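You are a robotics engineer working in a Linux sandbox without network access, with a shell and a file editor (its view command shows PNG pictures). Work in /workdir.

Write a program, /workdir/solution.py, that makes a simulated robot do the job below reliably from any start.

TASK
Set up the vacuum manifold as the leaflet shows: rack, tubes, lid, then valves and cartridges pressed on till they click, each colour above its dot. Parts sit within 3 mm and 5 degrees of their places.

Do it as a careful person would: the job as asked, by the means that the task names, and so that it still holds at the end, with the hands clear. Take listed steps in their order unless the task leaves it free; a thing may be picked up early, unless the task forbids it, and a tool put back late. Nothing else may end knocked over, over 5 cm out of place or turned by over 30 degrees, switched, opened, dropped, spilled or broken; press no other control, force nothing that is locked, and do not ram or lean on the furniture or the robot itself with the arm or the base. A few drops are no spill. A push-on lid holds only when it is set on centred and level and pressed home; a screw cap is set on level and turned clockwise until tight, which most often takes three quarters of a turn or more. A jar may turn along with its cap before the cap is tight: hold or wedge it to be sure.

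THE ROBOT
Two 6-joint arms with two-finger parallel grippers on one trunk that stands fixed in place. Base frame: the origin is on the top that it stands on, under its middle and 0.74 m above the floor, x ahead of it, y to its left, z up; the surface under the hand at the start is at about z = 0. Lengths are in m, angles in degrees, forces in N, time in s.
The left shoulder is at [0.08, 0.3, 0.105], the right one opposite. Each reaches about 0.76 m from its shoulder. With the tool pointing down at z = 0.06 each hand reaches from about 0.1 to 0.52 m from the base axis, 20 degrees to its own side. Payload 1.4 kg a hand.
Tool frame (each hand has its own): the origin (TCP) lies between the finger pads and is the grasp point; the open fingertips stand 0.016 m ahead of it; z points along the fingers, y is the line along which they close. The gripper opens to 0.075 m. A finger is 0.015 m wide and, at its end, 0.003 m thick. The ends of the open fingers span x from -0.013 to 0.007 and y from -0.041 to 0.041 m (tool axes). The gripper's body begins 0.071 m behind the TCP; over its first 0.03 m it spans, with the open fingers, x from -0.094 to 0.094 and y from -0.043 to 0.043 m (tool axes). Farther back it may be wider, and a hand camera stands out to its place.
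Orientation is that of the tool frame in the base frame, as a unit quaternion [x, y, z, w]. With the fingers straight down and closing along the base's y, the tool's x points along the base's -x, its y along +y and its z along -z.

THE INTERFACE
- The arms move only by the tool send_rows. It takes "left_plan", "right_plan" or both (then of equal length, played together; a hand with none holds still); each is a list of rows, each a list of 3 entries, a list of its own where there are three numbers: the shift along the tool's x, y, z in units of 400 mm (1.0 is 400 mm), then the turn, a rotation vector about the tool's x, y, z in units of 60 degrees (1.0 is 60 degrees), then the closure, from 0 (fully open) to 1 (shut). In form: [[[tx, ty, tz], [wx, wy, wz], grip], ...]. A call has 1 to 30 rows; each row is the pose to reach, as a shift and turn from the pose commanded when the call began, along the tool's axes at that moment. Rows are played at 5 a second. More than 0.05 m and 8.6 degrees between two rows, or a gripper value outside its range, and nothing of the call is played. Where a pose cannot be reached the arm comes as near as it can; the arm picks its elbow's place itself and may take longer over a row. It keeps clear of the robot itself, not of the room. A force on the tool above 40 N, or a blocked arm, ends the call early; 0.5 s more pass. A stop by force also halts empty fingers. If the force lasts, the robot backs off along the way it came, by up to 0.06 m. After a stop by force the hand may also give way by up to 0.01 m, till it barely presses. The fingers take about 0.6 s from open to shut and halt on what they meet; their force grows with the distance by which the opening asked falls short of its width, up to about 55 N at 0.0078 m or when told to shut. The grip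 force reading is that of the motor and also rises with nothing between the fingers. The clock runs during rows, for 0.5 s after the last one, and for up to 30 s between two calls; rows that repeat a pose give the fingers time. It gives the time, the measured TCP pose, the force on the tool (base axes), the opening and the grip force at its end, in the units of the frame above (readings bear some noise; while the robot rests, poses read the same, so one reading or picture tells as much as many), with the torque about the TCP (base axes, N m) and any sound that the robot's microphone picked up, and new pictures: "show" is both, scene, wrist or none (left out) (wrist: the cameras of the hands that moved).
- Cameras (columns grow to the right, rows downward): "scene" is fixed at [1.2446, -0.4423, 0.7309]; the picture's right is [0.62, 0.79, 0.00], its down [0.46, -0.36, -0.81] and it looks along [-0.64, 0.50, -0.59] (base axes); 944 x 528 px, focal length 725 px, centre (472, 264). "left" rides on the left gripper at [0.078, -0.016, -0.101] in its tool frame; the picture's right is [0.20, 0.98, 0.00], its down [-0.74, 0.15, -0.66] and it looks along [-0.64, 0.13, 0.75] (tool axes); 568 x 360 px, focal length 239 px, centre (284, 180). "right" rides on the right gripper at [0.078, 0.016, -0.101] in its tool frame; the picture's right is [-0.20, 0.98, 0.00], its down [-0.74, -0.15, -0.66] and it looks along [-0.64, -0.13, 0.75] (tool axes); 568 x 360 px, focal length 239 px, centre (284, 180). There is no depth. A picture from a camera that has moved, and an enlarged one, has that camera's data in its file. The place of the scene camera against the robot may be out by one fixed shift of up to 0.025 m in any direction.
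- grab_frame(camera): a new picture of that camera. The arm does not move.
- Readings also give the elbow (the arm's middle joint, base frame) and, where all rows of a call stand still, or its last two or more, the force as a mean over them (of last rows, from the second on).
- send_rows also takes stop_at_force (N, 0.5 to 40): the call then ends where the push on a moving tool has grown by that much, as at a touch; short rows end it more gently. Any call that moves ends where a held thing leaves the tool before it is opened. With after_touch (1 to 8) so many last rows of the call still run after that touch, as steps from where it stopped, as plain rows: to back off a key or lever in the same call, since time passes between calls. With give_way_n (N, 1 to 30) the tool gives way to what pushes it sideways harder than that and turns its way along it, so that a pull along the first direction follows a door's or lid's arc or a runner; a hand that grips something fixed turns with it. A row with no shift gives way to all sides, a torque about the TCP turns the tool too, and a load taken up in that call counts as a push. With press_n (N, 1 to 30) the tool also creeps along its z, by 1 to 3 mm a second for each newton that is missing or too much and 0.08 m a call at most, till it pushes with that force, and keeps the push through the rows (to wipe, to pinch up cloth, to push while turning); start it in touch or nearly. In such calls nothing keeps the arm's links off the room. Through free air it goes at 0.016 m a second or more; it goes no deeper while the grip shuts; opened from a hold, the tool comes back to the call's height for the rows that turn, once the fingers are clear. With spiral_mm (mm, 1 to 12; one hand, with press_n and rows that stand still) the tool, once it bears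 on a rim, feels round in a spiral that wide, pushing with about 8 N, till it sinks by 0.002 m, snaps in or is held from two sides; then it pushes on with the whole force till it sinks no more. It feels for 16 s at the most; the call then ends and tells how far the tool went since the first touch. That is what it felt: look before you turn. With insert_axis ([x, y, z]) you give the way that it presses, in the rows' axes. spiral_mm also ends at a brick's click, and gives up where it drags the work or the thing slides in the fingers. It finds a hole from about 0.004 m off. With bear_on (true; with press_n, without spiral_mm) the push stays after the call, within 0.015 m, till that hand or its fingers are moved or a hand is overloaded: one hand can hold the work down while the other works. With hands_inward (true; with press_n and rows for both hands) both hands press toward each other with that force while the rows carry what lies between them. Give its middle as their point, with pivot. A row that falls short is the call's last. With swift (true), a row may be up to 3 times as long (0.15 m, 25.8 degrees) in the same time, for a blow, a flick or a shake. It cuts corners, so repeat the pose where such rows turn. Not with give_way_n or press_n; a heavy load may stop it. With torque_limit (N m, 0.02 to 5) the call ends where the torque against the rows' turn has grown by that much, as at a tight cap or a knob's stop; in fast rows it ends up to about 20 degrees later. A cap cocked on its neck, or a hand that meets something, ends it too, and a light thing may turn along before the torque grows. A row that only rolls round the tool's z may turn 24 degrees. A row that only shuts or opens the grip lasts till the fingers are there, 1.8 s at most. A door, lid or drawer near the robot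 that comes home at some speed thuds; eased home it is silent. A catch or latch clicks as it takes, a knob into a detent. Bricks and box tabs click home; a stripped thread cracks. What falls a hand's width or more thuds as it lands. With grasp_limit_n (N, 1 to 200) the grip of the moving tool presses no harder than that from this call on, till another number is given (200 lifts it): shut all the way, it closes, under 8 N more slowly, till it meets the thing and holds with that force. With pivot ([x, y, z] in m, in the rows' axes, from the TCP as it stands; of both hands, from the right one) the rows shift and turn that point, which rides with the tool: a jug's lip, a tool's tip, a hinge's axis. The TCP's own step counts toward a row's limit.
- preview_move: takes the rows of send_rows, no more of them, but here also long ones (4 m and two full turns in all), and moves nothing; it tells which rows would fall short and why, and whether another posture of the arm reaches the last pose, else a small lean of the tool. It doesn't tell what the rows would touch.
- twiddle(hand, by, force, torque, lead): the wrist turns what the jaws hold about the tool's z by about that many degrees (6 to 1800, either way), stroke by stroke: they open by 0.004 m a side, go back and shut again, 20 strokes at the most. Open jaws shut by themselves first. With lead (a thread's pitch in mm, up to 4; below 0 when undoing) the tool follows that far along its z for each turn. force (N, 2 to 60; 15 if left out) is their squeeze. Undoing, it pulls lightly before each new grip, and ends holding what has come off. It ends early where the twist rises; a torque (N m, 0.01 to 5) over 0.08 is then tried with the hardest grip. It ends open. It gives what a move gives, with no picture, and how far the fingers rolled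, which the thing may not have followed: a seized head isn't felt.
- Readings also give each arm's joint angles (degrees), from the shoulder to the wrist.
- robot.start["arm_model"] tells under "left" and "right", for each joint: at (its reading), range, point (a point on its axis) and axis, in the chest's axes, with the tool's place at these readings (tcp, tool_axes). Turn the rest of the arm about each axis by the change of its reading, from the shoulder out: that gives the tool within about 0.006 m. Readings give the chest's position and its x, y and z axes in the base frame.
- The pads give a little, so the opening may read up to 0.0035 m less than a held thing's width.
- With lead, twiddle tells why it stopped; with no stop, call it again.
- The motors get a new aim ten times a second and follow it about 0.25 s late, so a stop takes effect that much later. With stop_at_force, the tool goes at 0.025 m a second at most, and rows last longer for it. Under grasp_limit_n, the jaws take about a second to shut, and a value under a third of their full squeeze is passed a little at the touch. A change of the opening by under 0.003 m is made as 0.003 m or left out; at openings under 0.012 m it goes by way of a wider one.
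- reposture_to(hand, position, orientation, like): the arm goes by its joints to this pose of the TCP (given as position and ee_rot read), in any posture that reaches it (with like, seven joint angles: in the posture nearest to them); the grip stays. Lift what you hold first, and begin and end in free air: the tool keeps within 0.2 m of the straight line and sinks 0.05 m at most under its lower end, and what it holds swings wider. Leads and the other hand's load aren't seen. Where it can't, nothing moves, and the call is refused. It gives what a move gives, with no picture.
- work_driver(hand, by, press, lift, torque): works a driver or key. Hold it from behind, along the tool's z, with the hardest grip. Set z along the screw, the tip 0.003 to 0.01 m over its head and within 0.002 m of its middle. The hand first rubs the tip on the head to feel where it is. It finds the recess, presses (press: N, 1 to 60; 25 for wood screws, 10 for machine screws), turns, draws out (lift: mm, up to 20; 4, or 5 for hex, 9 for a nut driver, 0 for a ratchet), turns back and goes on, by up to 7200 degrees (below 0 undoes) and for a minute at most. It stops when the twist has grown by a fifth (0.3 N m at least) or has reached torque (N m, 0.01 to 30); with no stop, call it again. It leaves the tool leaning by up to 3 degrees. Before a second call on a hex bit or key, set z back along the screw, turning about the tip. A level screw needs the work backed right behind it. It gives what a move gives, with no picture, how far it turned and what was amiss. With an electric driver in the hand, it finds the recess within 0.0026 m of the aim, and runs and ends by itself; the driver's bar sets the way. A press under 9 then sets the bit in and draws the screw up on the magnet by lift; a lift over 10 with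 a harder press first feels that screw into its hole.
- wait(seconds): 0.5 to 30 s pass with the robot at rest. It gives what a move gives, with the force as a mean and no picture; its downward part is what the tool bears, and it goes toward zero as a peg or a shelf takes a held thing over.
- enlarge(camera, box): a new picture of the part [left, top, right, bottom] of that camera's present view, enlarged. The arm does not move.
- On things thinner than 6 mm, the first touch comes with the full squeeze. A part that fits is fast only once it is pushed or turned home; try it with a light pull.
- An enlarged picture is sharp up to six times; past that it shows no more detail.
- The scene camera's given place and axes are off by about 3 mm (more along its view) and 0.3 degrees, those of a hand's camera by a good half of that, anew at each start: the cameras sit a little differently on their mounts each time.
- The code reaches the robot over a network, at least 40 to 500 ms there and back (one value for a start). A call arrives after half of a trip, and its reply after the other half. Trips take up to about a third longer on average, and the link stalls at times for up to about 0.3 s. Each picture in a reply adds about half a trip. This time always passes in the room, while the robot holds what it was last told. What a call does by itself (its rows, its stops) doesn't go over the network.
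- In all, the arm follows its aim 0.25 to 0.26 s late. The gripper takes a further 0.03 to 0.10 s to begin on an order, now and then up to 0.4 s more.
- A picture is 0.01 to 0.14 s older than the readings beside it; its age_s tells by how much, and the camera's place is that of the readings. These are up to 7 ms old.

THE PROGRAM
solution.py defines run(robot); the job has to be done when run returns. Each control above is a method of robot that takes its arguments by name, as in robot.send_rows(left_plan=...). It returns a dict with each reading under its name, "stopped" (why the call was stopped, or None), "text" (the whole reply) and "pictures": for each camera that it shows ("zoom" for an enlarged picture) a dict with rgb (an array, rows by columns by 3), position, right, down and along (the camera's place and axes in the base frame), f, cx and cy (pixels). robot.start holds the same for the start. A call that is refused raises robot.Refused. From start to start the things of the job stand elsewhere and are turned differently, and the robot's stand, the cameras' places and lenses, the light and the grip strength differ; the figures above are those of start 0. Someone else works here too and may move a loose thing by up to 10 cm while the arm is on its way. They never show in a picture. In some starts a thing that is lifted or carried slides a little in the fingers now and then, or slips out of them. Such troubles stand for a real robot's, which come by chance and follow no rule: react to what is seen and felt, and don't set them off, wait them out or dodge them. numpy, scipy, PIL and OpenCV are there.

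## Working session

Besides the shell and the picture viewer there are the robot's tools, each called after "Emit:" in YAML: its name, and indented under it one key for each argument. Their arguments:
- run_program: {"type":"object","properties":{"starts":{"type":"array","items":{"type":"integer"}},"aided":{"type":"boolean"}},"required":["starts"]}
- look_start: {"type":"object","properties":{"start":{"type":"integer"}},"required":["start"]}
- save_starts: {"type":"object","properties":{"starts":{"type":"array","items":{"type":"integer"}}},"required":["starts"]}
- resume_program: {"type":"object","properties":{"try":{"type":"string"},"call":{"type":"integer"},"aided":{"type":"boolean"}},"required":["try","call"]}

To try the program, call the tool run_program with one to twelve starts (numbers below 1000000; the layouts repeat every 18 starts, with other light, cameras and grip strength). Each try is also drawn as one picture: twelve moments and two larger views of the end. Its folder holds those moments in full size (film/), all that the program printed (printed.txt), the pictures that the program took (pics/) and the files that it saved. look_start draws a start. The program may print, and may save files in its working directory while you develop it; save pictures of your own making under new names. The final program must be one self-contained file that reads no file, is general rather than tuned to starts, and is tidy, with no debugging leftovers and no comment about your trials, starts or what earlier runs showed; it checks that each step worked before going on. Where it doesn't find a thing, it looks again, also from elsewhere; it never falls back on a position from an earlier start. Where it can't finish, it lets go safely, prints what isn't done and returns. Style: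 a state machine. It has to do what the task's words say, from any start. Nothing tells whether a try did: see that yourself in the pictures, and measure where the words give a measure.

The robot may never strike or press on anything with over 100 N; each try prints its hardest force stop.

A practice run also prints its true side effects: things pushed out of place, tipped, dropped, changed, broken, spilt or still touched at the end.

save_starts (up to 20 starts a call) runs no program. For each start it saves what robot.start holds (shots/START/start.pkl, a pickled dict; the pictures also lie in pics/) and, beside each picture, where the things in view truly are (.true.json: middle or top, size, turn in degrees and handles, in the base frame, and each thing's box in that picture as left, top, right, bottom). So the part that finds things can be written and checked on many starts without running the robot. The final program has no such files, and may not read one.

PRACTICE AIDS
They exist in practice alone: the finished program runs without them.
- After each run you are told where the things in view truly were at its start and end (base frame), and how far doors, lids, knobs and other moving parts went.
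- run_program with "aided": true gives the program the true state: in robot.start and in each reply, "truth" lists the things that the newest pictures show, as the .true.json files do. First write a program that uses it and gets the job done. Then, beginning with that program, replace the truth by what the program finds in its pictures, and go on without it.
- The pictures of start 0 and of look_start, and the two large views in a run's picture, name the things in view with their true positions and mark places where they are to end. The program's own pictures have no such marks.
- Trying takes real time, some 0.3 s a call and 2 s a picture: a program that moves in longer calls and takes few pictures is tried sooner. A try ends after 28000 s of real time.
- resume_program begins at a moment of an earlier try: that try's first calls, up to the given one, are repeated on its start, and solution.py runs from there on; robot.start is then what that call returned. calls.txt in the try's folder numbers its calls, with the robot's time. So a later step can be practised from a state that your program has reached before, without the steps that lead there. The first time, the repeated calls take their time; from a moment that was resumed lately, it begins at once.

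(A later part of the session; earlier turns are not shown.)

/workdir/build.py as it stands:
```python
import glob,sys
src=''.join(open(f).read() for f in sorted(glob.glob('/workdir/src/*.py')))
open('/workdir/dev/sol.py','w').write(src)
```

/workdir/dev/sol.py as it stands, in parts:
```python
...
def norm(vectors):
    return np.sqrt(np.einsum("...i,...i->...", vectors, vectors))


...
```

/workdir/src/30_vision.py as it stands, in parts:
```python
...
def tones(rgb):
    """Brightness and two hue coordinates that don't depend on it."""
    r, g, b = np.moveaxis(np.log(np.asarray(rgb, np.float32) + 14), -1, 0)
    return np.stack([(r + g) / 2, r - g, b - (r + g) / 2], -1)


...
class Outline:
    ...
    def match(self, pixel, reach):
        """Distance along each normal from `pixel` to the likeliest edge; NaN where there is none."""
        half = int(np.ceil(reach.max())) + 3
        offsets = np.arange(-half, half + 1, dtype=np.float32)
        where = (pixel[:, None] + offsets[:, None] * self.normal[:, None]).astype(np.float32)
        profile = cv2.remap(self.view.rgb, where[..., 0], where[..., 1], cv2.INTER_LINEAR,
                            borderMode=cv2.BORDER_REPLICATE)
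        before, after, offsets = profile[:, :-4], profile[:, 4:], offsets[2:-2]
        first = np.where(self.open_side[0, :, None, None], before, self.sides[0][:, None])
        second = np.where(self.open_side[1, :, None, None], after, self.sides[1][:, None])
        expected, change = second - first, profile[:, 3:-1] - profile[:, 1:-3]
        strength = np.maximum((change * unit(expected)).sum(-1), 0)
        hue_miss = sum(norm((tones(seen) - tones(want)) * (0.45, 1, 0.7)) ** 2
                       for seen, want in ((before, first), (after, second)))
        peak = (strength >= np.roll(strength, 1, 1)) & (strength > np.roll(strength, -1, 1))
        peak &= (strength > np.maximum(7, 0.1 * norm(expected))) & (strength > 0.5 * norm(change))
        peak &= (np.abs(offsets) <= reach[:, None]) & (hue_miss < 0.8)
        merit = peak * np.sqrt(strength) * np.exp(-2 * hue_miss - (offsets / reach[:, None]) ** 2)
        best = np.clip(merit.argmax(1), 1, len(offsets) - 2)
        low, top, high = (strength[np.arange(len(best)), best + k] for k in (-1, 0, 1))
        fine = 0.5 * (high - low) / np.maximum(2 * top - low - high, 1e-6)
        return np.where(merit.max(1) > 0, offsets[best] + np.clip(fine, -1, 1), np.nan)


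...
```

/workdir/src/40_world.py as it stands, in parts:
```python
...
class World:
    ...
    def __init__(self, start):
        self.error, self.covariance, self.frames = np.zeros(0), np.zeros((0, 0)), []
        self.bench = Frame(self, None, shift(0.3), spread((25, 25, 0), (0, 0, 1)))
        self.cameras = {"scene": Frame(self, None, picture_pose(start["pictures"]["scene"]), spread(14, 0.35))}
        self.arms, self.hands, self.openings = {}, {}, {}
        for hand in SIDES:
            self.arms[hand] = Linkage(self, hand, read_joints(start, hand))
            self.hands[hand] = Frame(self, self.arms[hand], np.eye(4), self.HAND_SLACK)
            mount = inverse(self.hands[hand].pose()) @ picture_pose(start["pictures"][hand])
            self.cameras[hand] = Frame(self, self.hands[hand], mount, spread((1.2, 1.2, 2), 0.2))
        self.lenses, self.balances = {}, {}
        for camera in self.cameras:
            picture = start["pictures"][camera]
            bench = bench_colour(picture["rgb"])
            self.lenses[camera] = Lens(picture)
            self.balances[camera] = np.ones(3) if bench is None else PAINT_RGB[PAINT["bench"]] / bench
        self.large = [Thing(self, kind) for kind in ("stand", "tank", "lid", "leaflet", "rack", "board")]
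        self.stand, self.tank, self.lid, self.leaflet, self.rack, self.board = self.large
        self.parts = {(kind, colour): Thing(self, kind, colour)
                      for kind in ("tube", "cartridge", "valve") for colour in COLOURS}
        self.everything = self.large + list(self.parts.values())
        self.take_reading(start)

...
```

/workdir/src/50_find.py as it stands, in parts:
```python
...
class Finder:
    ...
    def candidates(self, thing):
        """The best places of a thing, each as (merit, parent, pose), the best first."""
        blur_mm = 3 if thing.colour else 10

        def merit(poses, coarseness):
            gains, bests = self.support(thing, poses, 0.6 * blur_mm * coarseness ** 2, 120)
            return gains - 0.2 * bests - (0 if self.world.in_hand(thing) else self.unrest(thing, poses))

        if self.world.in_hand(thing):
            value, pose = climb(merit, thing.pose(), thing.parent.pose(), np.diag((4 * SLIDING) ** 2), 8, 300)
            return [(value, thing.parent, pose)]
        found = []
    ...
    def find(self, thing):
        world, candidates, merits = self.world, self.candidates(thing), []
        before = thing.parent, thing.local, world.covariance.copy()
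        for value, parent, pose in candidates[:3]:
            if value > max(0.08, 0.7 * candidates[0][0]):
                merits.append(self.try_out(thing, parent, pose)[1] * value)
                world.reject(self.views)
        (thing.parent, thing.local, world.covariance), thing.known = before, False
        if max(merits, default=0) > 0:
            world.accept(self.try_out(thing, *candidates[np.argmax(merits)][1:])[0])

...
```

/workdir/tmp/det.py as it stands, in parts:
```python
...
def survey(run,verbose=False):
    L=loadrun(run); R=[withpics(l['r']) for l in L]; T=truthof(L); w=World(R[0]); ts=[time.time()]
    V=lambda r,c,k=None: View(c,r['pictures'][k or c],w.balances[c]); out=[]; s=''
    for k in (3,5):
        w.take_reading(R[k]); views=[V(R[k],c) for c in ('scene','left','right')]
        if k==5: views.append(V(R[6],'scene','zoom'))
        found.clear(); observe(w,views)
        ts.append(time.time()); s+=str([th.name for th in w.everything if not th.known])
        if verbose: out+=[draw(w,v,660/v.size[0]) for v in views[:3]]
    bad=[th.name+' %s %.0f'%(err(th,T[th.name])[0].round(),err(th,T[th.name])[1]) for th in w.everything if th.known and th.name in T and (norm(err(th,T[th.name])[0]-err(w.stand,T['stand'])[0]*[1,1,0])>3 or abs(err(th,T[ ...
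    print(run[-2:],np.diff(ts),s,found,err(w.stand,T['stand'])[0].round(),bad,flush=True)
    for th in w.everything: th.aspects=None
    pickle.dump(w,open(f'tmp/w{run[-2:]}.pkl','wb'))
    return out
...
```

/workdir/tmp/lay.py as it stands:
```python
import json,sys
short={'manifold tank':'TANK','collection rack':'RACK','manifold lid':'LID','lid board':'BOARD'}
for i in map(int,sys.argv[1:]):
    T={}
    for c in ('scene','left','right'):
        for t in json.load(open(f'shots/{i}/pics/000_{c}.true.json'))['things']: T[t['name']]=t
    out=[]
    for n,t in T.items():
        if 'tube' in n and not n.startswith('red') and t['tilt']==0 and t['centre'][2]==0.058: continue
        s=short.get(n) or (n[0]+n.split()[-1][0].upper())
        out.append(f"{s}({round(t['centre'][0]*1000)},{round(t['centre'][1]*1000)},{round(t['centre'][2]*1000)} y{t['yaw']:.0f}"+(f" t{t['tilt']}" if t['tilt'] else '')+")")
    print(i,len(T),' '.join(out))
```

```bash
cd /workdir && python3 tmp/lay.py 0 2 11 10| tr ')' '\n' | grep 'V(.* t' | tr '\n' ' '; python3 tmp/det.py 25 | grep -E '^(yellow tube|blue cart|tank|board)'; cp tmp/m.png tmp/m1.png; python3 tmp/det.py 23 | grep -E '^(tank|lid|rack|board)'; python3 -c "
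import cv2,numpy as np; a=cv2.imread('tmp/m1.png'); b=cv2.imread('tmp/m.png'); cv2.imwrite('tmp/m.png',np.vstack([a[:418],b]))"
```

```text
 gV(270,-14,16 y-1 t90  rV(280,-10,16 y4 t90  yV(346,-101,8 y4 t90  rV(243,-10,16 y180 t90  yV(408,-45,9 y99 t98 tank 1.40 [485.  -2.  62.] 0 -1; 0.89 [441.   0.  62.] 0 180; 0.17 [400. 256.  62.] 0 75; 0.11 [431. 248.  62.] 0 48;
board 0.41 [459. 277.   4.] 0 6; 0.40 [460. 276.   4.] 0 6; 0.27 [466. 267.   4.] 0 -33; 0.27 [450. 302.   4.] 0 -61;
yellow tube 1.98 [127.  81.  58.] 0 -0;
blue cartridge 0.99 [ 34. 115.   9.] 87 -25; 0.90 [ 34. 114.   8.] 85 -29; 0.89 [ 35. 113.   9.] 86 55; -0.10 [ 39. 114.  17.] 87 -27;
yellow tube 1.77 [125.  79.  58.] 0 0;
blue cartridge 0.21 [ 31. 114.   7.] 84 44; 0.00 [444. 333.  25.] 100 -57; 0.00 [422. 365.  17.] 87 -31; -0.04 [417. 364.  26.] 98 154;
tank 1.61 [627. -29.  62.] 0 35; 0.91 [589. -55.  62.] 0 -145; 0.28 [627. 224.  62.] 0 -22; 0.24 [612. 262.  62.] 0 120;
lid 0.28 [542. 334.  34.] 6 8; 0.24 [542. 337.  32.] 2 10; -0.03 [515. 253.  41.] 9 -67; -0.10 [581. 297.  30.] 6 71;
rack 0.22 [547. 186.  47.] 2 5; 0.20 [499. 231.  58.] 6 -93; 0.17 [511. 224.  57.] 3 68; 0.11 [796. 324.  52.] 3 -3;
board 0.08 [559. 291.   4.] 0 2; 0.06 [561. 340.   4.] 0 -3; 0.05 [582. 333.   4.] 0 -41; 0.04 [652. 265.   4.] 0 38;
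lid 0.53 [545. 339.  31.] 3 16; 0.00 [791. 239.  30.] 3 11; 0.00 [791. 289.  34.] 5 -129; 0.00 [789. 284.  33.] 1 47;
rack 0.49 [555. 184.  50.] 8 4; 0.33 [489. 237.  49.] 4 -88; 0.24 [510. 228.  54.] 2 62; 0.16 [786. 341.  50.] 4 9;
board 0.11 [572. 293.   4.] 0 14; 0.10 [528. 341.   4.] 0 -63; 0.04 [582. 280.   4.] 0 -30; 0.03 [664. 268.   4.] 0 29;
```

View /workdir/tmp/m.png

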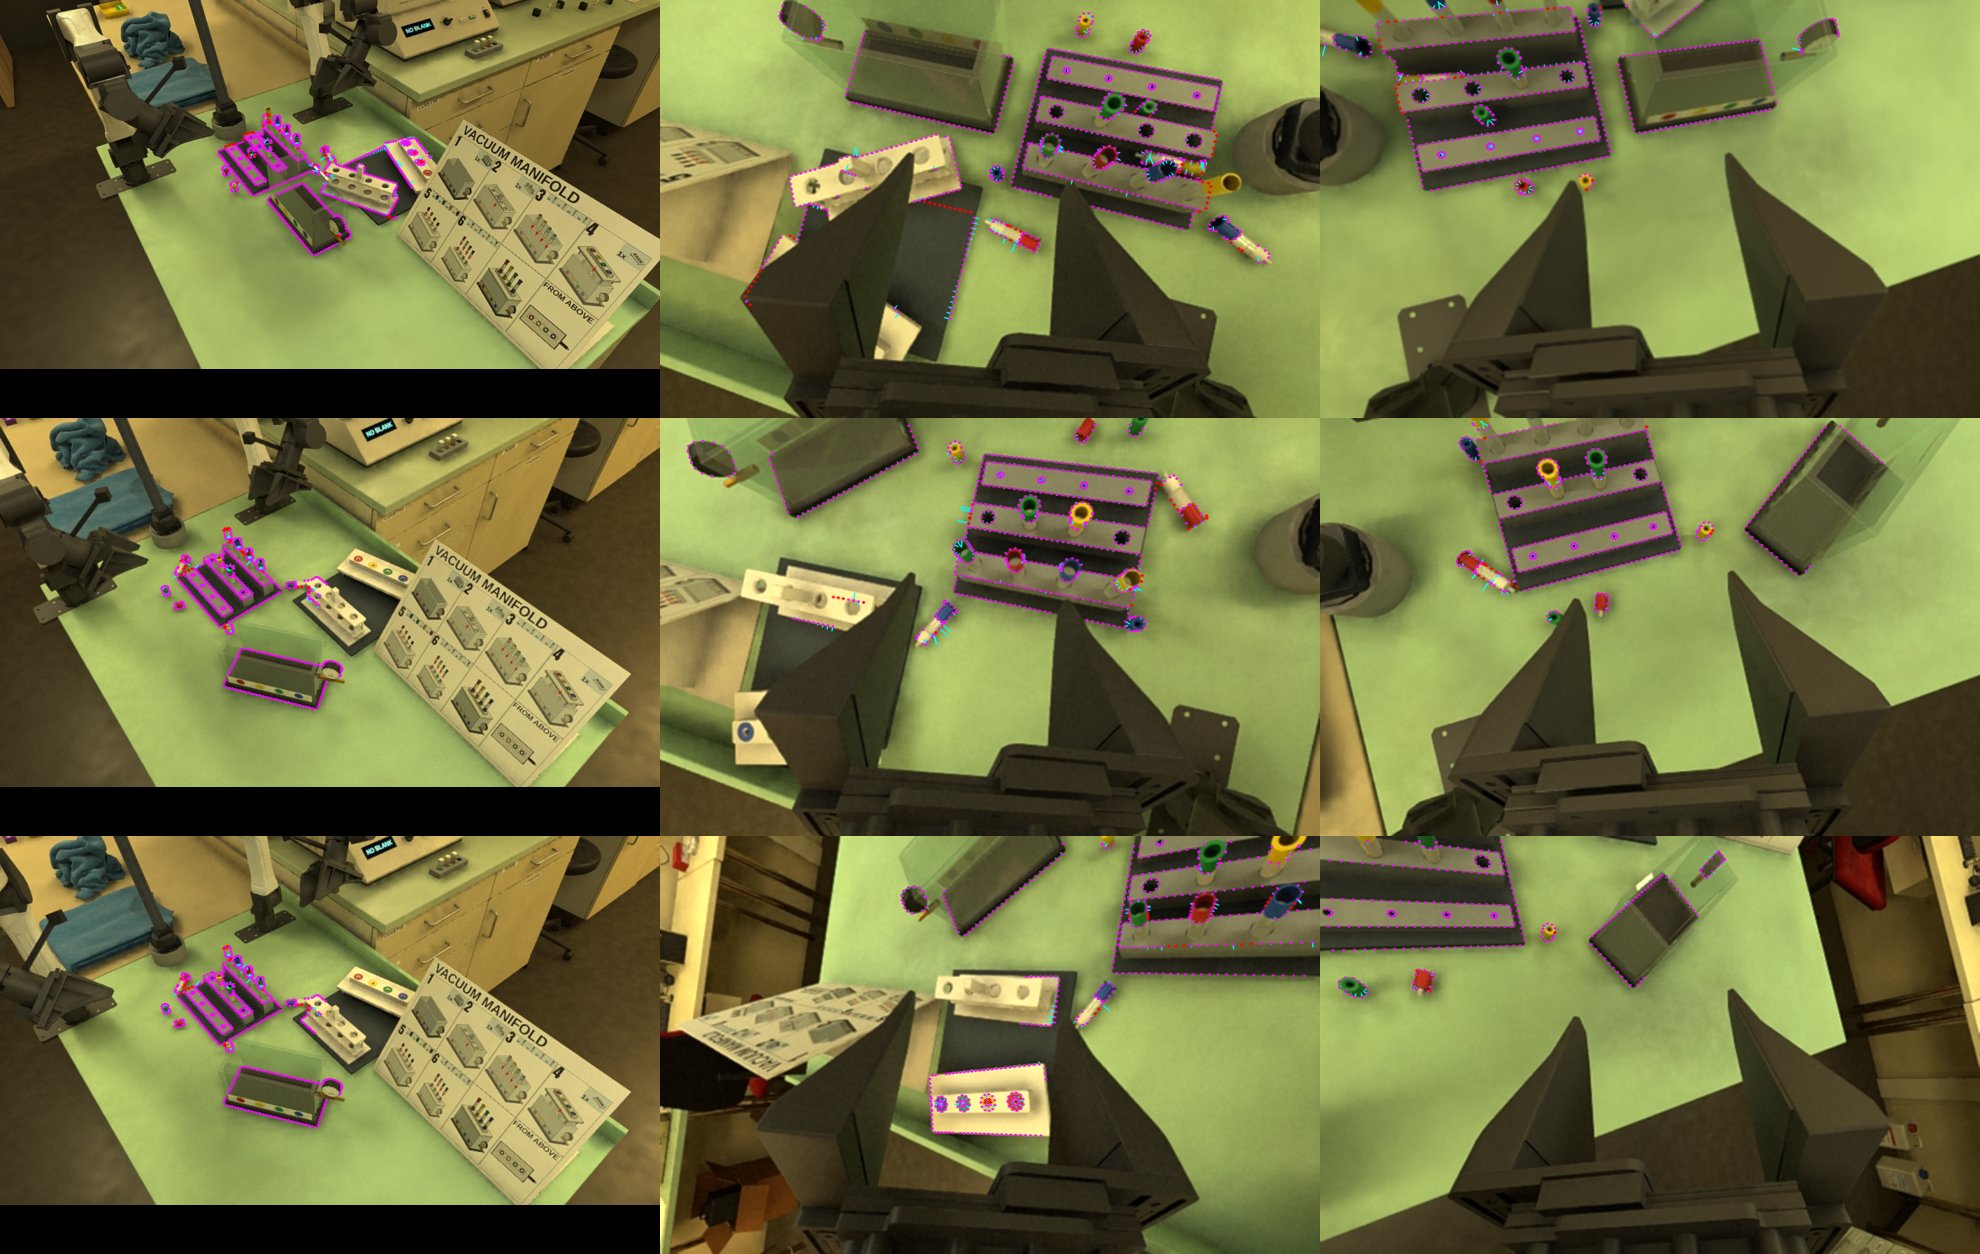

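```bash
cd /workdir && python3 - <<'E'
s=open('src/40_world.py').read()
s=s.replace('''("stand", "tank", "lid", "leaflet", "rack", "board")]
        self.stand, self.tank, self.lid, self.leaflet, self.rack,''','''("stand", "tank", "lid", "rack", "leaflet", "board")]
        self.stand, self.tank, self.lid, self.rack, self.leaflet,''')
open('src/40_world.py','w').write(s)
s=open('src/30_vision.py').read()
s=s.replace('''        hue_miss = sum(norm((tones(seen) - tones(want)) * (0.45, 1, 0.7)) ** 2
                       for seen, want in ((before, first), (after, second)))''','''        hue_miss = sum(norm((tones(seen + 25) - tones(want + 25)) * (0.55, 1.2, 0.9)) ** 2
                       for seen, want in ((before, first + expected / 8), (after, second - expected / 8)))''')
open('src/30_vision.py','w').write(s)
s=open('src/50_find.py').read()
s=s.replace("        blur_mm = 3 if thing.colour else 10\n","        blur_mm, strictness = 3 if thing.colour else 10, 0.6 if thing.kind == \"board\" else 0.2\n").replace("return gains - 0.2 * bests","return gains - strictness * bests")
s=s.replace("if value > max(0.08,","if value > max(0.04,")
open('src/50_find.py','w').write(s)
E
python3 build.py; sed -i "s/s,found,err/s,found,(w.leaflet.pose()[:2,3]*1000).round(),err/" tmp/det.py; python3 tmp/det.py 18 20 22 23 25 26 & python3 tmp/det.py 27 28 29 30 32 35; wait
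```

```text
27 [9.19 0.47] [][] [] [895. 175.] [ 0. -2.  0.] ['board [-1. 28.  0.] 1']
18 [9.65 1.25] ['board'][] ['board'] [892. 192.] [5. 1. 0.] ['green valve [ 4.  1. -0.] -10']
20 [9.16 0.44] [][] [] [897. 118.] [ 6. -2. -0.] []
28 [9.63 1.96] ['green cartridge'][] ['leaflet', 'yellow tube', 'green cartridge'] [913. 119.] [-2.  0. -0.] []
22 [10.51  1.24] ['board'][] ['board'] [873. 195.] [ 4.  2. -0.] []
29 [9.4  1.99] ['lid', 'board']['lid'] ['lid', 'board'] [898. 193.] [ 2. -2. -0.] ['red valve [ 3. -2.  1.] -16']
23 [9.45 1.22] ['board']['board'] ['board'] [881. 169.] [7. 1. 0.] []
30 [9.76 1.56] ['board']['board'] ['board', 'yellow tube'] [891. 137.] [-8. -0.  0.] []
25 [10.1   2.13] ['yellow tube'][] ['yellow tube', 'blue cartridge', 'blue valve'] [813. 142.] [13. -3. -0.] ['board [13. 42. -0.] 0', 'blue cartridge [ 9. -1. -2.] 0']
32 [10.41  1.19] ['board']['board'] ['board'] [887. 130.] [-5.  1. -0.] []
35 [9.66 1.22] ['green cartridge']['green cartridge'] ['green cartridge'] [893. 177.] [-1.  1.  0.] []
26 [9.96 1.96] ['board', 'green cartridge']['board'] ['board', 'green cartridge'] [844. 176.] [-0.  6. -0.] []
```

```bash
cd /workdir; ls; ls src dev tmp runs; wc -l src/*.py; cat build.py
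```

```text
build.py
dev
pics
runs
shots
solution.py
src
start0
tmp
dev:
__pycache__
kin.py
plot.py
rb.py
sol.py
util.py

runs:
002_start0
003_start1
003_start2
004_start1
004_start13
004_start2
004_start3
004_start8
004_start9
005_start0
005_start13
005_start3
005_start9
006_start18
006_start20
006_start22
006_start23
006_start25
006_start26
006_start27
006_start28
006_start29
006_start30
006_start32
006_start35

src:
10_geometry.py
20_shapes.py
30_vision.py
40_world.py
50_find.py

tmp:
an1.py
an5.py
an5b.py
cal1.py
cal2.py
cal3.py
cal_004_start13.pkl
cal_004_start8.pkl
cal_004_start9.pkl
cam20.pkl
cam20.txt
cam23.pkl
cam23.txt
cam27.pkl
cam27.txt
cam28.pkl
cam28.txt
cls.py
col.npy
col.py
det.py
det1.py
det2.py
det3.py
dims.py
exp004.py
geo.py
geo2.py
grid.py
lay.py
leaf.py
m.png
m1.png
mont.py
reg.py
sheet.py
sheet0.png
sheet1.png
sheet2.png
src_old
surv.py
sz.py
tri.py
w18.pkl
w20.pkl
w22.pkl
w23.pkl
w25.pkl
w26.pkl
w27.pkl
w28.pkl
w29.pkl
w30.pkl
w32.pkl
w35.pkl
  187 src/10_geometry.py
  239 src/20_shapes.py
  306 src/30_vision.py
  270 src/40_world.py
  285 src/50_find.py
 1287 total
import glob,sys
src=''.join(open(f).read() for f in sorted(glob.glob('/workdir/src/*.py')))
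open('/workdir/dev/sol.py','w').write(src)
```

```bash
cd /workdir; cat src/00* src/10_geometry.py src/20_shapes.py
```

```text
"""Sets up a vacuum manifold: rack, tubes, lid, valves and cartridges.

The program keeps a solid model of the bench.  Every picture is matched against that model, and
one Kalman filter turns the matches into the places of the things, the errors of the cameras and
the errors of the arms.  Grasps and paths are searched in the same model.  A state machine takes
the parts in the leaflet's order and checks each one before it goes on.
Units are metres, radians and newtons; poses are 4 x 4 matrices.
"""
import itertools

import cv2
import numpy as np
from scipy import ndimage
from scipy.spatial import ConvexHull, cKDTree
from scipy.spatial.transform import Rotation

MM = 0.001
DEG = np.pi / 180
UP = np.array([0.0, 0.0, 1.0])


# ---------------------------------------------------------------------------------------------
# Poses
# ---------------------------------------------------------------------------------------------

def turn(axis, angle):
    """Rotation(s) about a coordinate axis, as poses."""
    angle = np.asarray(angle, float)
    pose = np.zeros(angle.shape + (4, 4))
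    i, j = (axis + 1) % 3, (axis + 2) % 3
    pose[..., axis, axis] = pose[..., 3, 3] = 1
    pose[..., i, i] = pose[..., j, j] = np.cos(angle)
    pose[..., j, i] = np.sin(angle)
    pose[..., i, j] = -pose[..., j, i]
    return pose


def shift(x=0.0, y=0.0, z=0.0):
    """Translation(s), as poses."""
    x, y, z = np.broadcast_arrays(x, y, z)
    pose = np.zeros(x.shape + (4, 4)) + np.eye(4)
    pose[..., 0, 3], pose[..., 1, 3], pose[..., 2, 3] = x, y, z
    return pose


def inverse(pose):
    out = np.zeros(pose.shape)
    out[..., :3, :3] = np.swapaxes(pose[..., :3, :3], -1, -2)
    out[..., :3, 3:] = -out[..., :3, :3] @ pose[..., :3, 3:]
    out[..., 3, 3] = 1
    return out


def carry(pose, points):
    """Points (n x 3, or one) of a frame, expressed in its parent."""
    points = np.asarray(points)
    if points.ndim == 1:
        return pose[..., :3, :3] @ points + pose[..., :3, 3]
    return points @ np.swapaxes(pose[..., :3, :3], -1, -2) + pose[..., None, :3, 3]


def nudge(twist):
    """Pose(s) from a shift and a rotation vector."""
    twist = np.asarray(twist, float)
    pose = shift(twist[..., 0], twist[..., 1], twist[..., 2])
    pose[..., :3, :3] = Rotation.from_rotvec(twist[..., 3:]).as_matrix()
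    return pose


def twist_of(pose):
    return np.concatenate([pose[..., :3, 3], Rotation.from_matrix(pose[..., :3, :3]).as_rotvec()], -1)


def adjoint(pose):
    """Maps twists of a frame to twists of its parent."""
    out = np.zeros((6, 6))
    out[:3, :3] = out[3:, 3:] = pose[:3, :3]
    out[:3, 3:] = np.cross(pose[:3, 3], pose[:3, :3].T).T
    return out


def norm(vectors):
    return np.sqrt(np.einsum("...i,...i->...", vectors, vectors))


def unit(vectors):
    return vectors / np.maximum(norm(vectors), 1e-12)[..., None]


def wrap(angle):
    return (angle + np.pi) % (2 * np.pi) - np.pi


def yaw_of(pose):
    return np.arctan2(pose[..., 1, 0], pose[..., 0, 0])


def lean_of(pose):
    return np.arccos(np.clip(pose[..., 2, 2], -1, 1))


def flat(x, y, z, yaw):
    return shift(x, y, z) @ turn(2, yaw)


def ring(axis, count):
    """Unit vectors spread evenly around an axis."""
    angle = (np.arange(count) * 2 * np.pi / count)[:, None]
    first = unit(np.cross(axis, (1.0, 0.1, 0.2)))
    return np.cos(angle) * first + np.sin(angle) * np.cross(axis, first)


def grid(*axes):
    """All combinations of the values, one array an axis."""
    return [a.ravel() for a in np.meshgrid(*axes, indexing="ij")]


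# ---------------------------------------------------------------------------------------------
# Arm kinematics (joint angles are counted alike for both arms)
# ---------------------------------------------------------------------------------------------

SIDES = {"left": 1, "right": -1}
SHOULDER = {hand: np.array([0.06, 0.3 * side, 0.105]) for hand, side in SIDES.items()}
JOINT_AXES = (2, 1, 1, 1, 0, 2)
LINKS = np.array([[0.02, 0, 0], [0, 0, 0.264], [-0.06, 0, 0.245], [0, 0, 0.074], [0, 0, 0],
                  [0.044, 0, 0.1664]])
JOINT_LOW = np.array([-148, -88, 2, -88, -88, -118]) * DEG
JOINT_HIGH = np.array([148, 118, 175, 88, 88, 118]) * DEG
LINK_MASSES = (0.0, 1.47, 0.98, 0.47, 0.40, 0.55)
LINK_CENTRES = np.array([[0, 0, 0], [0, 0, 0.13], [-0.054, 0, 0.122], [-0.05, 0, 0.058],
                         [0, 0, 0.004], [0, 0, 0.075]])


def other(hand):
    return "left" if hand == "right" else "right"


def link_poses(hand, joints):
    """Poses of the six links and of the tool."""
    pose, poses = shift(*SHOULDER[hand]), []
    for k, axis in enumerate(JOINT_AXES):
        poses.append(pose @ turn(axis, joints[..., k]))
        pose = poses[-1] @ shift(*LINKS[k])
    return poses + [pose]


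def tool_pose(hand, joints):
    return link_poses(hand, joints)[-1]


def solve_joints(hand, pose):
    """Joint angles for tool pose(s); NaN beyond the arm's length.  Ranges are not checked."""
    wrist = carry(pose, -LINKS[5]) - SHOULDER[hand]
    swing = np.arctan2(wrist[..., 1], wrist[..., 0])
    in_plane = turn(2, -swing) @ pose
    side = -np.arcsin(np.clip(in_plane[..., 1, 2], -1, 1))
    pitch = np.arctan2(in_plane[..., 0, 2], in_plane[..., 2, 2]) % (2 * np.pi)
    out = np.hypot(wrist[..., 0], wrist[..., 1]) - LINKS[0, 0] - LINKS[3, 2] * np.sin(pitch)
    high = wrist[..., 2] - LINKS[3, 2] * np.cos(pitch)
    upper, fore = norm(LINKS[1]), norm(LINKS[2])
    cosine = (out ** 2 + high ** 2 - upper ** 2 - fore ** 2) / (2 * upper * fore)
    bend = np.arccos(np.where(np.abs(cosine) <= 1, cosine, np.nan))
    lift = np.arctan2(out, high) - np.arctan2(fore * np.sin(bend), upper + fore * np.cos(bend))
    elbow = bend + np.arctan2(-LINKS[2, 0], LINKS[2, 2])
    roll = yaw_of(turn(0, -side) @ turn(1, -pitch) @ in_plane)
    return np.stack([swing, lift, elbow, pitch - lift - elbow, side, roll], -1)


def joint_twists(hand, joints):
    """Twist of the tool about the base origin for each joint (6 x 6, a column a joint)."""
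    poses = link_poses(hand, joints)
    axes = np.stack([poses[k][..., :3, axis] for k, axis in enumerate(JOINT_AXES)], -2)
    points = np.stack([pose[..., :3, 3] for pose in poses[:6]], -2)
    return np.swapaxes(np.concatenate([np.cross(points, axes), axes], -1), -1, -2)


def force_torques(twists, point, force):
    """Torques that a force at a point puts on the joints."""
    wrench = np.concatenate(np.broadcast_arrays(force, np.cross(point, force)), -1)
    return np.einsum("...i,...ij->...j", wrench, twists)


def weight_torques(hand, joints):
    """Torques that the arm's own weight puts on the joints."""
    poses, twists = link_poses(hand, joints), joint_twists(hand, joints)
    return sum(force_torques(twists, carry(poses[k], centre), -9.81 * mass * UP) * (np.arange(6) <= k)
               for k, (mass, centre) in enumerate(zip(LINK_MASSES, LINK_CENTRES)))


# ---------------------------------------------------------------------------------------------
# Solid models (dimensions in mm)
# ---------------------------------------------------------------------------------------------

COLOURS = ("red", "yellow", "green", "blue")
PAINTS = {  # colour of a face that looks up, in a picture balanced on the bench; opacity
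    "unknown": ((110, 95, 60), 1), "bench": ((165, 185, 100), 1), "dark": ((54, 54, 39), 1),
    "grey": ((135, 131, 90), 1), "white": ((222, 204, 132), 1), "red": ((170, 42, 20), 1),
    "yellow": ((210, 174, 14), 1), "green": ((44, 120, 38), 1), "blue": ((44, 72, 98), 1),
    "hand": ((62, 56, 38), 1), "milky": ((188, 170, 100), 1), "paper": ((205, 188, 125), 1),
    "shade": ((80, 77, 50), 1), "glass": ((112, 125, 68), 0.45), "clear": ((215, 200, 130), 0.25)}
PAINT = {name: k for k, name in enumerate(PAINTS)}
PAINT_RGB = np.array([rgb for rgb, _ in PAINTS.values()], float)
PAINT_OPACITY = np.array([opacity for _, opacity in PAINTS.values()], float)


class Hull:
    """A convex solid.  Its lines (start, end, radius) are the edges that pictures are matched on."""

    def __init__(self, corners, paint, lines=(), hard=True):
        self.corners = corners = np.array(corners, float) * MM
        hull = ConvexHull(corners)
        self.triangles = corners[hull.simplices]
        self.planes = self.faces = np.unique(hull.equations.round(7), axis=0)
        self.centre = (corners.min(0) + corners.max(0)) / 2
        self.reach = norm(corners - self.centre).max()
        self.paint, self.hard = PAINT[paint], hard
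        self.lines = [(np.array(a) * MM, np.array(b) * MM, radius * MM) for a, b, radius in lines]
        self.circles = []

    def hit(self, origin, rays):
        """Distance along each ray to the solid (inf for a miss) and the normal there."""
        slope = rays @ self.faces[:, :3].T
        slope[np.abs(slope) < 1e-12] = 1e-12
        reach = -(self.faces[:, :3] @ origin + self.faces[:, 3]) / slope
        entries = np.where(slope < 0, reach, -np.inf)
        near, far = entries.max(1), np.where(slope > 0, reach, np.inf).min(1)
        return np.where((near < far) & (near > 0), near, np.inf), self.faces[entries.argmax(1), :3]

    def distance(self, points):
        return (points @ self.planes[:, :3].T + self.planes[:, 3]).max(-1)

    def skin(self, spacing):
        points = []
        for triangle in self.triangles:
            count = int(norm(triangle - np.roll(triangle, 1, 0)).max() / spacing) + 1
            u, v = np.triu_indices(count + 1)
            points += list(np.column_stack([u, v - u, count - v]) @ triangle / count)
        touching = (np.abs(points @ self.planes[:, :3].T + self.planes[:, 3]) < 0.01 * MM).sum(1)
        return np.array(points)[np.argsort(-touching, kind="stable")]


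class Box(Hull):
    def __init__(self, x, y, z, paint, bevel=0.0, traced=True, hard=True):
        spans = [(-s, s) if np.isscalar(s) else s for s in (x, y, z)]
        core = np.array(list(itertools.product(*[(a + bevel, b - bevel) for a, b in spans])))
        lines = [(core[i], core[i | bit], bevel) for i in range(8) for bit in (1, 2, 4) if not i & bit]
        super().__init__(list(itertools.product(*spans)), paint, lines if traced else (), hard)
        self.half = np.ptp(spans, axis=1) * MM / 2
        if bevel:
            normals = unit(np.array([n for n in itertools.product((-1.0, 0.0, 1.0), repeat=3) if n.count(0) == 1]))
            offsets = ((core @ normals.T).max(0) + bevel) * MM
            self.faces = np.vstack([self.planes, np.column_stack([normals, -offsets])])

    def distance(self, points):
        beyond = np.abs(points - self.centre) - self.half
        return norm(np.maximum(beyond, 0)) + np.minimum(beyond.max(-1), 0)


class Rod:
    """A cylinder between two points."""

    def __init__(self, start, end, radius, paint, traced=True, hard=True):
        start, end = np.array(start, float) * MM, np.array(end, float) * MM
        self.centre, self.axis = (start + end) / 2, unit(end - start)
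        self.half, self.radius = norm(end - start) / 2, radius * MM
        self.reach = np.hypot(self.half, self.radius)
        self.paint, self.hard = PAINT[paint], hard
        thick = self.half > 0.3 * MM
        self.lines = [(start, end, self.radius)] if traced and thick else []
        self.circles = [(point, self.axis, self.radius) for point in (end, start)[:1 + thick] if traced]

    def hit(self, origin, rays):
        origin = origin - self.centre
        height, climb = origin @ self.axis, rays @ self.axis
        climb[np.abs(climb) < 1e-12] = 1e-12
        start, drift = origin - height * self.axis, rays - climb[:, None] * self.axis
        a, b = (drift ** 2).sum(1) + 1e-15, drift @ start
        square = b ** 2 - a * (start @ start - self.radius ** 2)
        root = np.sqrt(np.maximum(square, 0))
        cap, wall = (-np.sign(climb) * self.half - height) / climb, (-b - root) / a
        near = np.maximum(cap, wall)
        far = np.minimum((np.sign(climb) * self.half - height) / climb, (root - b) / a)
        normal = np.where((cap > wall)[:, None], -np.sign(climb)[:, None] * self.axis,
                          (start + wall[:, None] * drift) / self.radius)
        return np.where((square > 0) & (near < far) & (near > 0), near, np.inf), normal

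    def distance(self, points):
        points = points - self.centre
        height = points @ self.axis
        radial = np.sqrt(np.maximum((points ** 2).sum(-1) - height ** 2, 0)) - self.radius
        axial = np.abs(height) - self.half
        return np.hypot(np.maximum(radial, 0), np.maximum(axial, 0)) + np.minimum(np.maximum(radial, axial), 0)

    def skin(self, spacing):
        heights = np.linspace(-self.half, self.half, int(2 * self.half / spacing) + 2)
        around = self.radius * ring(self.axis, max(int(2 * np.pi * self.radius / spacing), 4))
        return np.vstack([self.centre + height * self.axis + around for height in np.roll(heights, 1)])


def skin_points(solids, spacing):
    """Points on the hard solids' surfaces, about so far apart; corners and edges come first."""
    points = np.vstack([solid.skin(spacing) for solid in solids if solid.hard])
    kept = np.ones(len(points), bool)
    for first, second in sorted(cKDTree(points).query_pairs(0.65 * spacing)):
        kept[second] &= not kept[first]
    return points[kept]


def post(x, y, low, high, radius, paint, **options):
    return Rod((x, y, low), (x, y, high), radius, paint, **options)


def disc(x, y, z, radius, paint, traced=True):
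    return post(x, y, z, z + 0.05, radius, paint, traced=traced, hard=False)


PORT_X = {colour: (k - 1.5) * 44 * MM for k, colour in enumerate(COLOURS)}
SLOT_X = (np.arange(4) - 1.5) * 52 * MM
SLOT_Y = {"valve": -62 * MM, "cartridge": 0.0, "tube": 62 * MM}
RAIL_TOP = {"valve": 20 * MM, "cartridge": 36 * MM, "tube": 46 * MM}
BOARD_TOP = 8 * MM
TANK_FLOOR, TANK_RIM = 12 * MM, 124 * MM
RACK_FLOOR, RACK_DECK = 4 * MM, 60 * MM
LID_SEAT, LID_TOP = 27 * MM, 53 * MM
TIP = 8 * MM
LENGTH = {"tube": 100 * MM, "valve": 29 * MM, "cartridge": 74 * MM}


def stand_shape(_):
    solids = [Box(110, 95, (0, 8), "dark", 2)]
    for kind, hole in (("valve", 3.5), ("cartridge", 8.5), ("tube", 8.9)):
        y, top = SLOT_Y[kind] / MM, RAIL_TOP[kind] / MM
        solids.append(Box(100, (y - 15, y + 15), (8, top - 0.05), "shade"))
        solids.append(Box(100, (y - 15, y + 15), (top - 0.05, top), "grey", traced=False, hard=False))
        solids += [disc(x / MM, y, top, hole, "dark", traced=kind != "tube") for x in SLOT_X]
    return solids


def board_shape(_):
    return [Box(115, 115, (0, 8), "dark", 2)]


def leaflet_shape(_):
    sheet = [(x, y + back, z) for x in (-208, 208) for y, z in ((0, 0), (155, 260)) for back in (0, 4)]
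    prop = [(x, y, z) for x in (-208, 208) for y, z in ((10, 0), (180, 0), (180, 3), (12, 3))]
    return [Hull(sheet, "paper"), Hull(prop, "unknown")]


def tank_shape(_):
    solids = [Box(108, 52, (0, 12), "dark", 2.5),
              Box(96, (-46.3, -46), (17, 41), "white", traced=False, hard=False),
              Box(96, (-46, -45.8), (17, 41), "unknown", traced=False, hard=False),
              Rod((126, -8, 85), (126, 8, 85), 20, "hand"),
              Rod((126, -8.05, 85), (126, -8, 85), 17.5, "white", traced=False, hard=False),
              Rod((102, 0, 52), (154, 0, 52), 7, "unknown", traced=False)]
    for side in (-1, 1):
        solids.append(Box(102, sorted((38 * side, 46 * side)), (12, 124), "glass", traced=False))
        solids.append(Box(sorted((94 * side, 102 * side)), 38, (12, 124), "glass", traced=False))
    return solids + [Rod((x / MM, -46.1, 29), (x / MM, -46.4, 29), 9, colour, traced=False, hard=False)
                     for colour, x in PORT_X.items()]


def rack_shape(_):
    solids = [Box(92.5, 36.5, (0, 4), "white", 1.5), Box(91, 18, (15, 20), "white"),
              Box(91, 18, (55, 60), "white"), Box(8, 6, (60, 98), "white", 2)]
    solids += [post(x, y, 4, 55, 3, "white") for x in (-84, 84) for y in (-12, 12)]
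    return solids + [disc(x / MM, 0, z, 10.5, "unknown", traced=False) for x in PORT_X.values() for z in (20, 60)]


def lid_shape(_):
    solids = [Box(104, 48, (28, 36), "white", 2), Box(86, 14, (36, 53), "white")]
    solids += [post(x, y, 0, 28, 3.5, "unknown", traced=False) for x in (-89.5, 89.5) for y in (-33, 33)]
    for colour, x in PORT_X.items():
        solids += [disc(x / MM, 0, 53, 12, colour), disc(x / MM, 0, 53.05, 5, "white")]
    return solids


def tube_shape(colour):
    return [post(0, 0, 74.5, 100, 8, colour), post(0, 0, 0, 74.5, 8, "clear", traced=False)]


def valve_shape(colour):
    return [post(0, 0, 8, 29, 8, colour), post(0, 0, 0, 8, 2.2, "white", traced=False)]


def cartridge_shape(colour):
    return [post(0, 0, 51.5, 72.5, 7.8, colour), post(0, 0, 72.5, 74, 10.7, colour),
            post(0, 0, 30, 51.5, 7.7, "milky"), post(0, 0, 12, 30, 7.7, "white"),
            post(0, 0, 0, 12, 2.2, "white", traced=False)]


SHAPES = {"stand": stand_shape, "leaflet": leaflet_shape, "board": board_shape, "tank": tank_shape,
          "rack": rack_shape, "lid": lid_shape, "tube": tube_shape, "valve": valve_shape,
          "cartridge": cartridge_shape}


def finger_shape(side):
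    """A finger in the tool frame, with its pad in the plane y = 0."""
    def wedge(outline):
        return Hull([(x, side * y, z) for x, z, thick in outline for y in (0, thick)], "hand")
    return [wedge([(3.5, 18, 3), (-7, 18, 3), (6.5, -10, 9), (-31, -10, 9)]),
            wedge([(6.5, -10, 9), (-31, -10, 9), (6.5, -48, 23), (-63, -48, 23)]),
            wedge([(6.5, -48, 23), (-66, -48, 23), (-92, -56, 23), (6.5, -72, 23), (-92, -72, 23)])]


def hand_shape(side):
    return [Box((-92, 5), 48, (-92, -64), "hand", traced=False),
            post(-44, 0, -200, -92, 31, "hand", traced=False),
            Rod((-20, 5 * side, -135), (86, 17 * side, -112), 7, "hand", traced=False)]


FINGER_SHAPES = {side: finger_shape(side) for side in (-1, 1)}
HAND_SHAPES = {hand: hand_shape(-side) for hand, side in SIDES.items()}
CAMERA_SHAPE = [Box(12, 12, (-24, -1), "hand", traced=False)]
LINK_SHAPES = [
    [post(0, 0, -105, 0, 45, "unknown", traced=False), Rod((20, -50, 0), (20, 50, 0), 42, "unknown", traced=False)],
    [post(0, 0, 0, 264, 42, "unknown", traced=False), Rod((0, -50, 264), (0, 50, 264), 42, "unknown", traced=False)],
    [Rod((-60, 0, 10), (-60, 0, 245), 38, "unknown", traced=False),
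     Rod((0, 0, 0), (-60, 0, 40), 38, "unknown", traced=False),
     Rod((-60, -42, 245), (-60, 42, 245), 36, "unknown", traced=False)],
    [Rod((-100, 0, 74), (-30, 0, 74), 36, "unknown", traced=False),
     Rod((0, 0, 0), (-70, 0, 60), 38, "unknown", traced=False)]]
FIXTURE_SHAPE = [post(0, 0, 0, 75, 52, "unknown", traced=False), post(0, 0, 75, 900, 25, "unknown", traced=False),
                 Box((22, 98), (198, 402), (0, 22), "unknown", traced=False),
                 Box((22, 98), (-402, -198), (0, 22), "unknown", traced=False),
                 Box((-100, 1150), (420, 440), (0, 52), "unknown", traced=False)]cat: 'src/00*': No such file or directory
```

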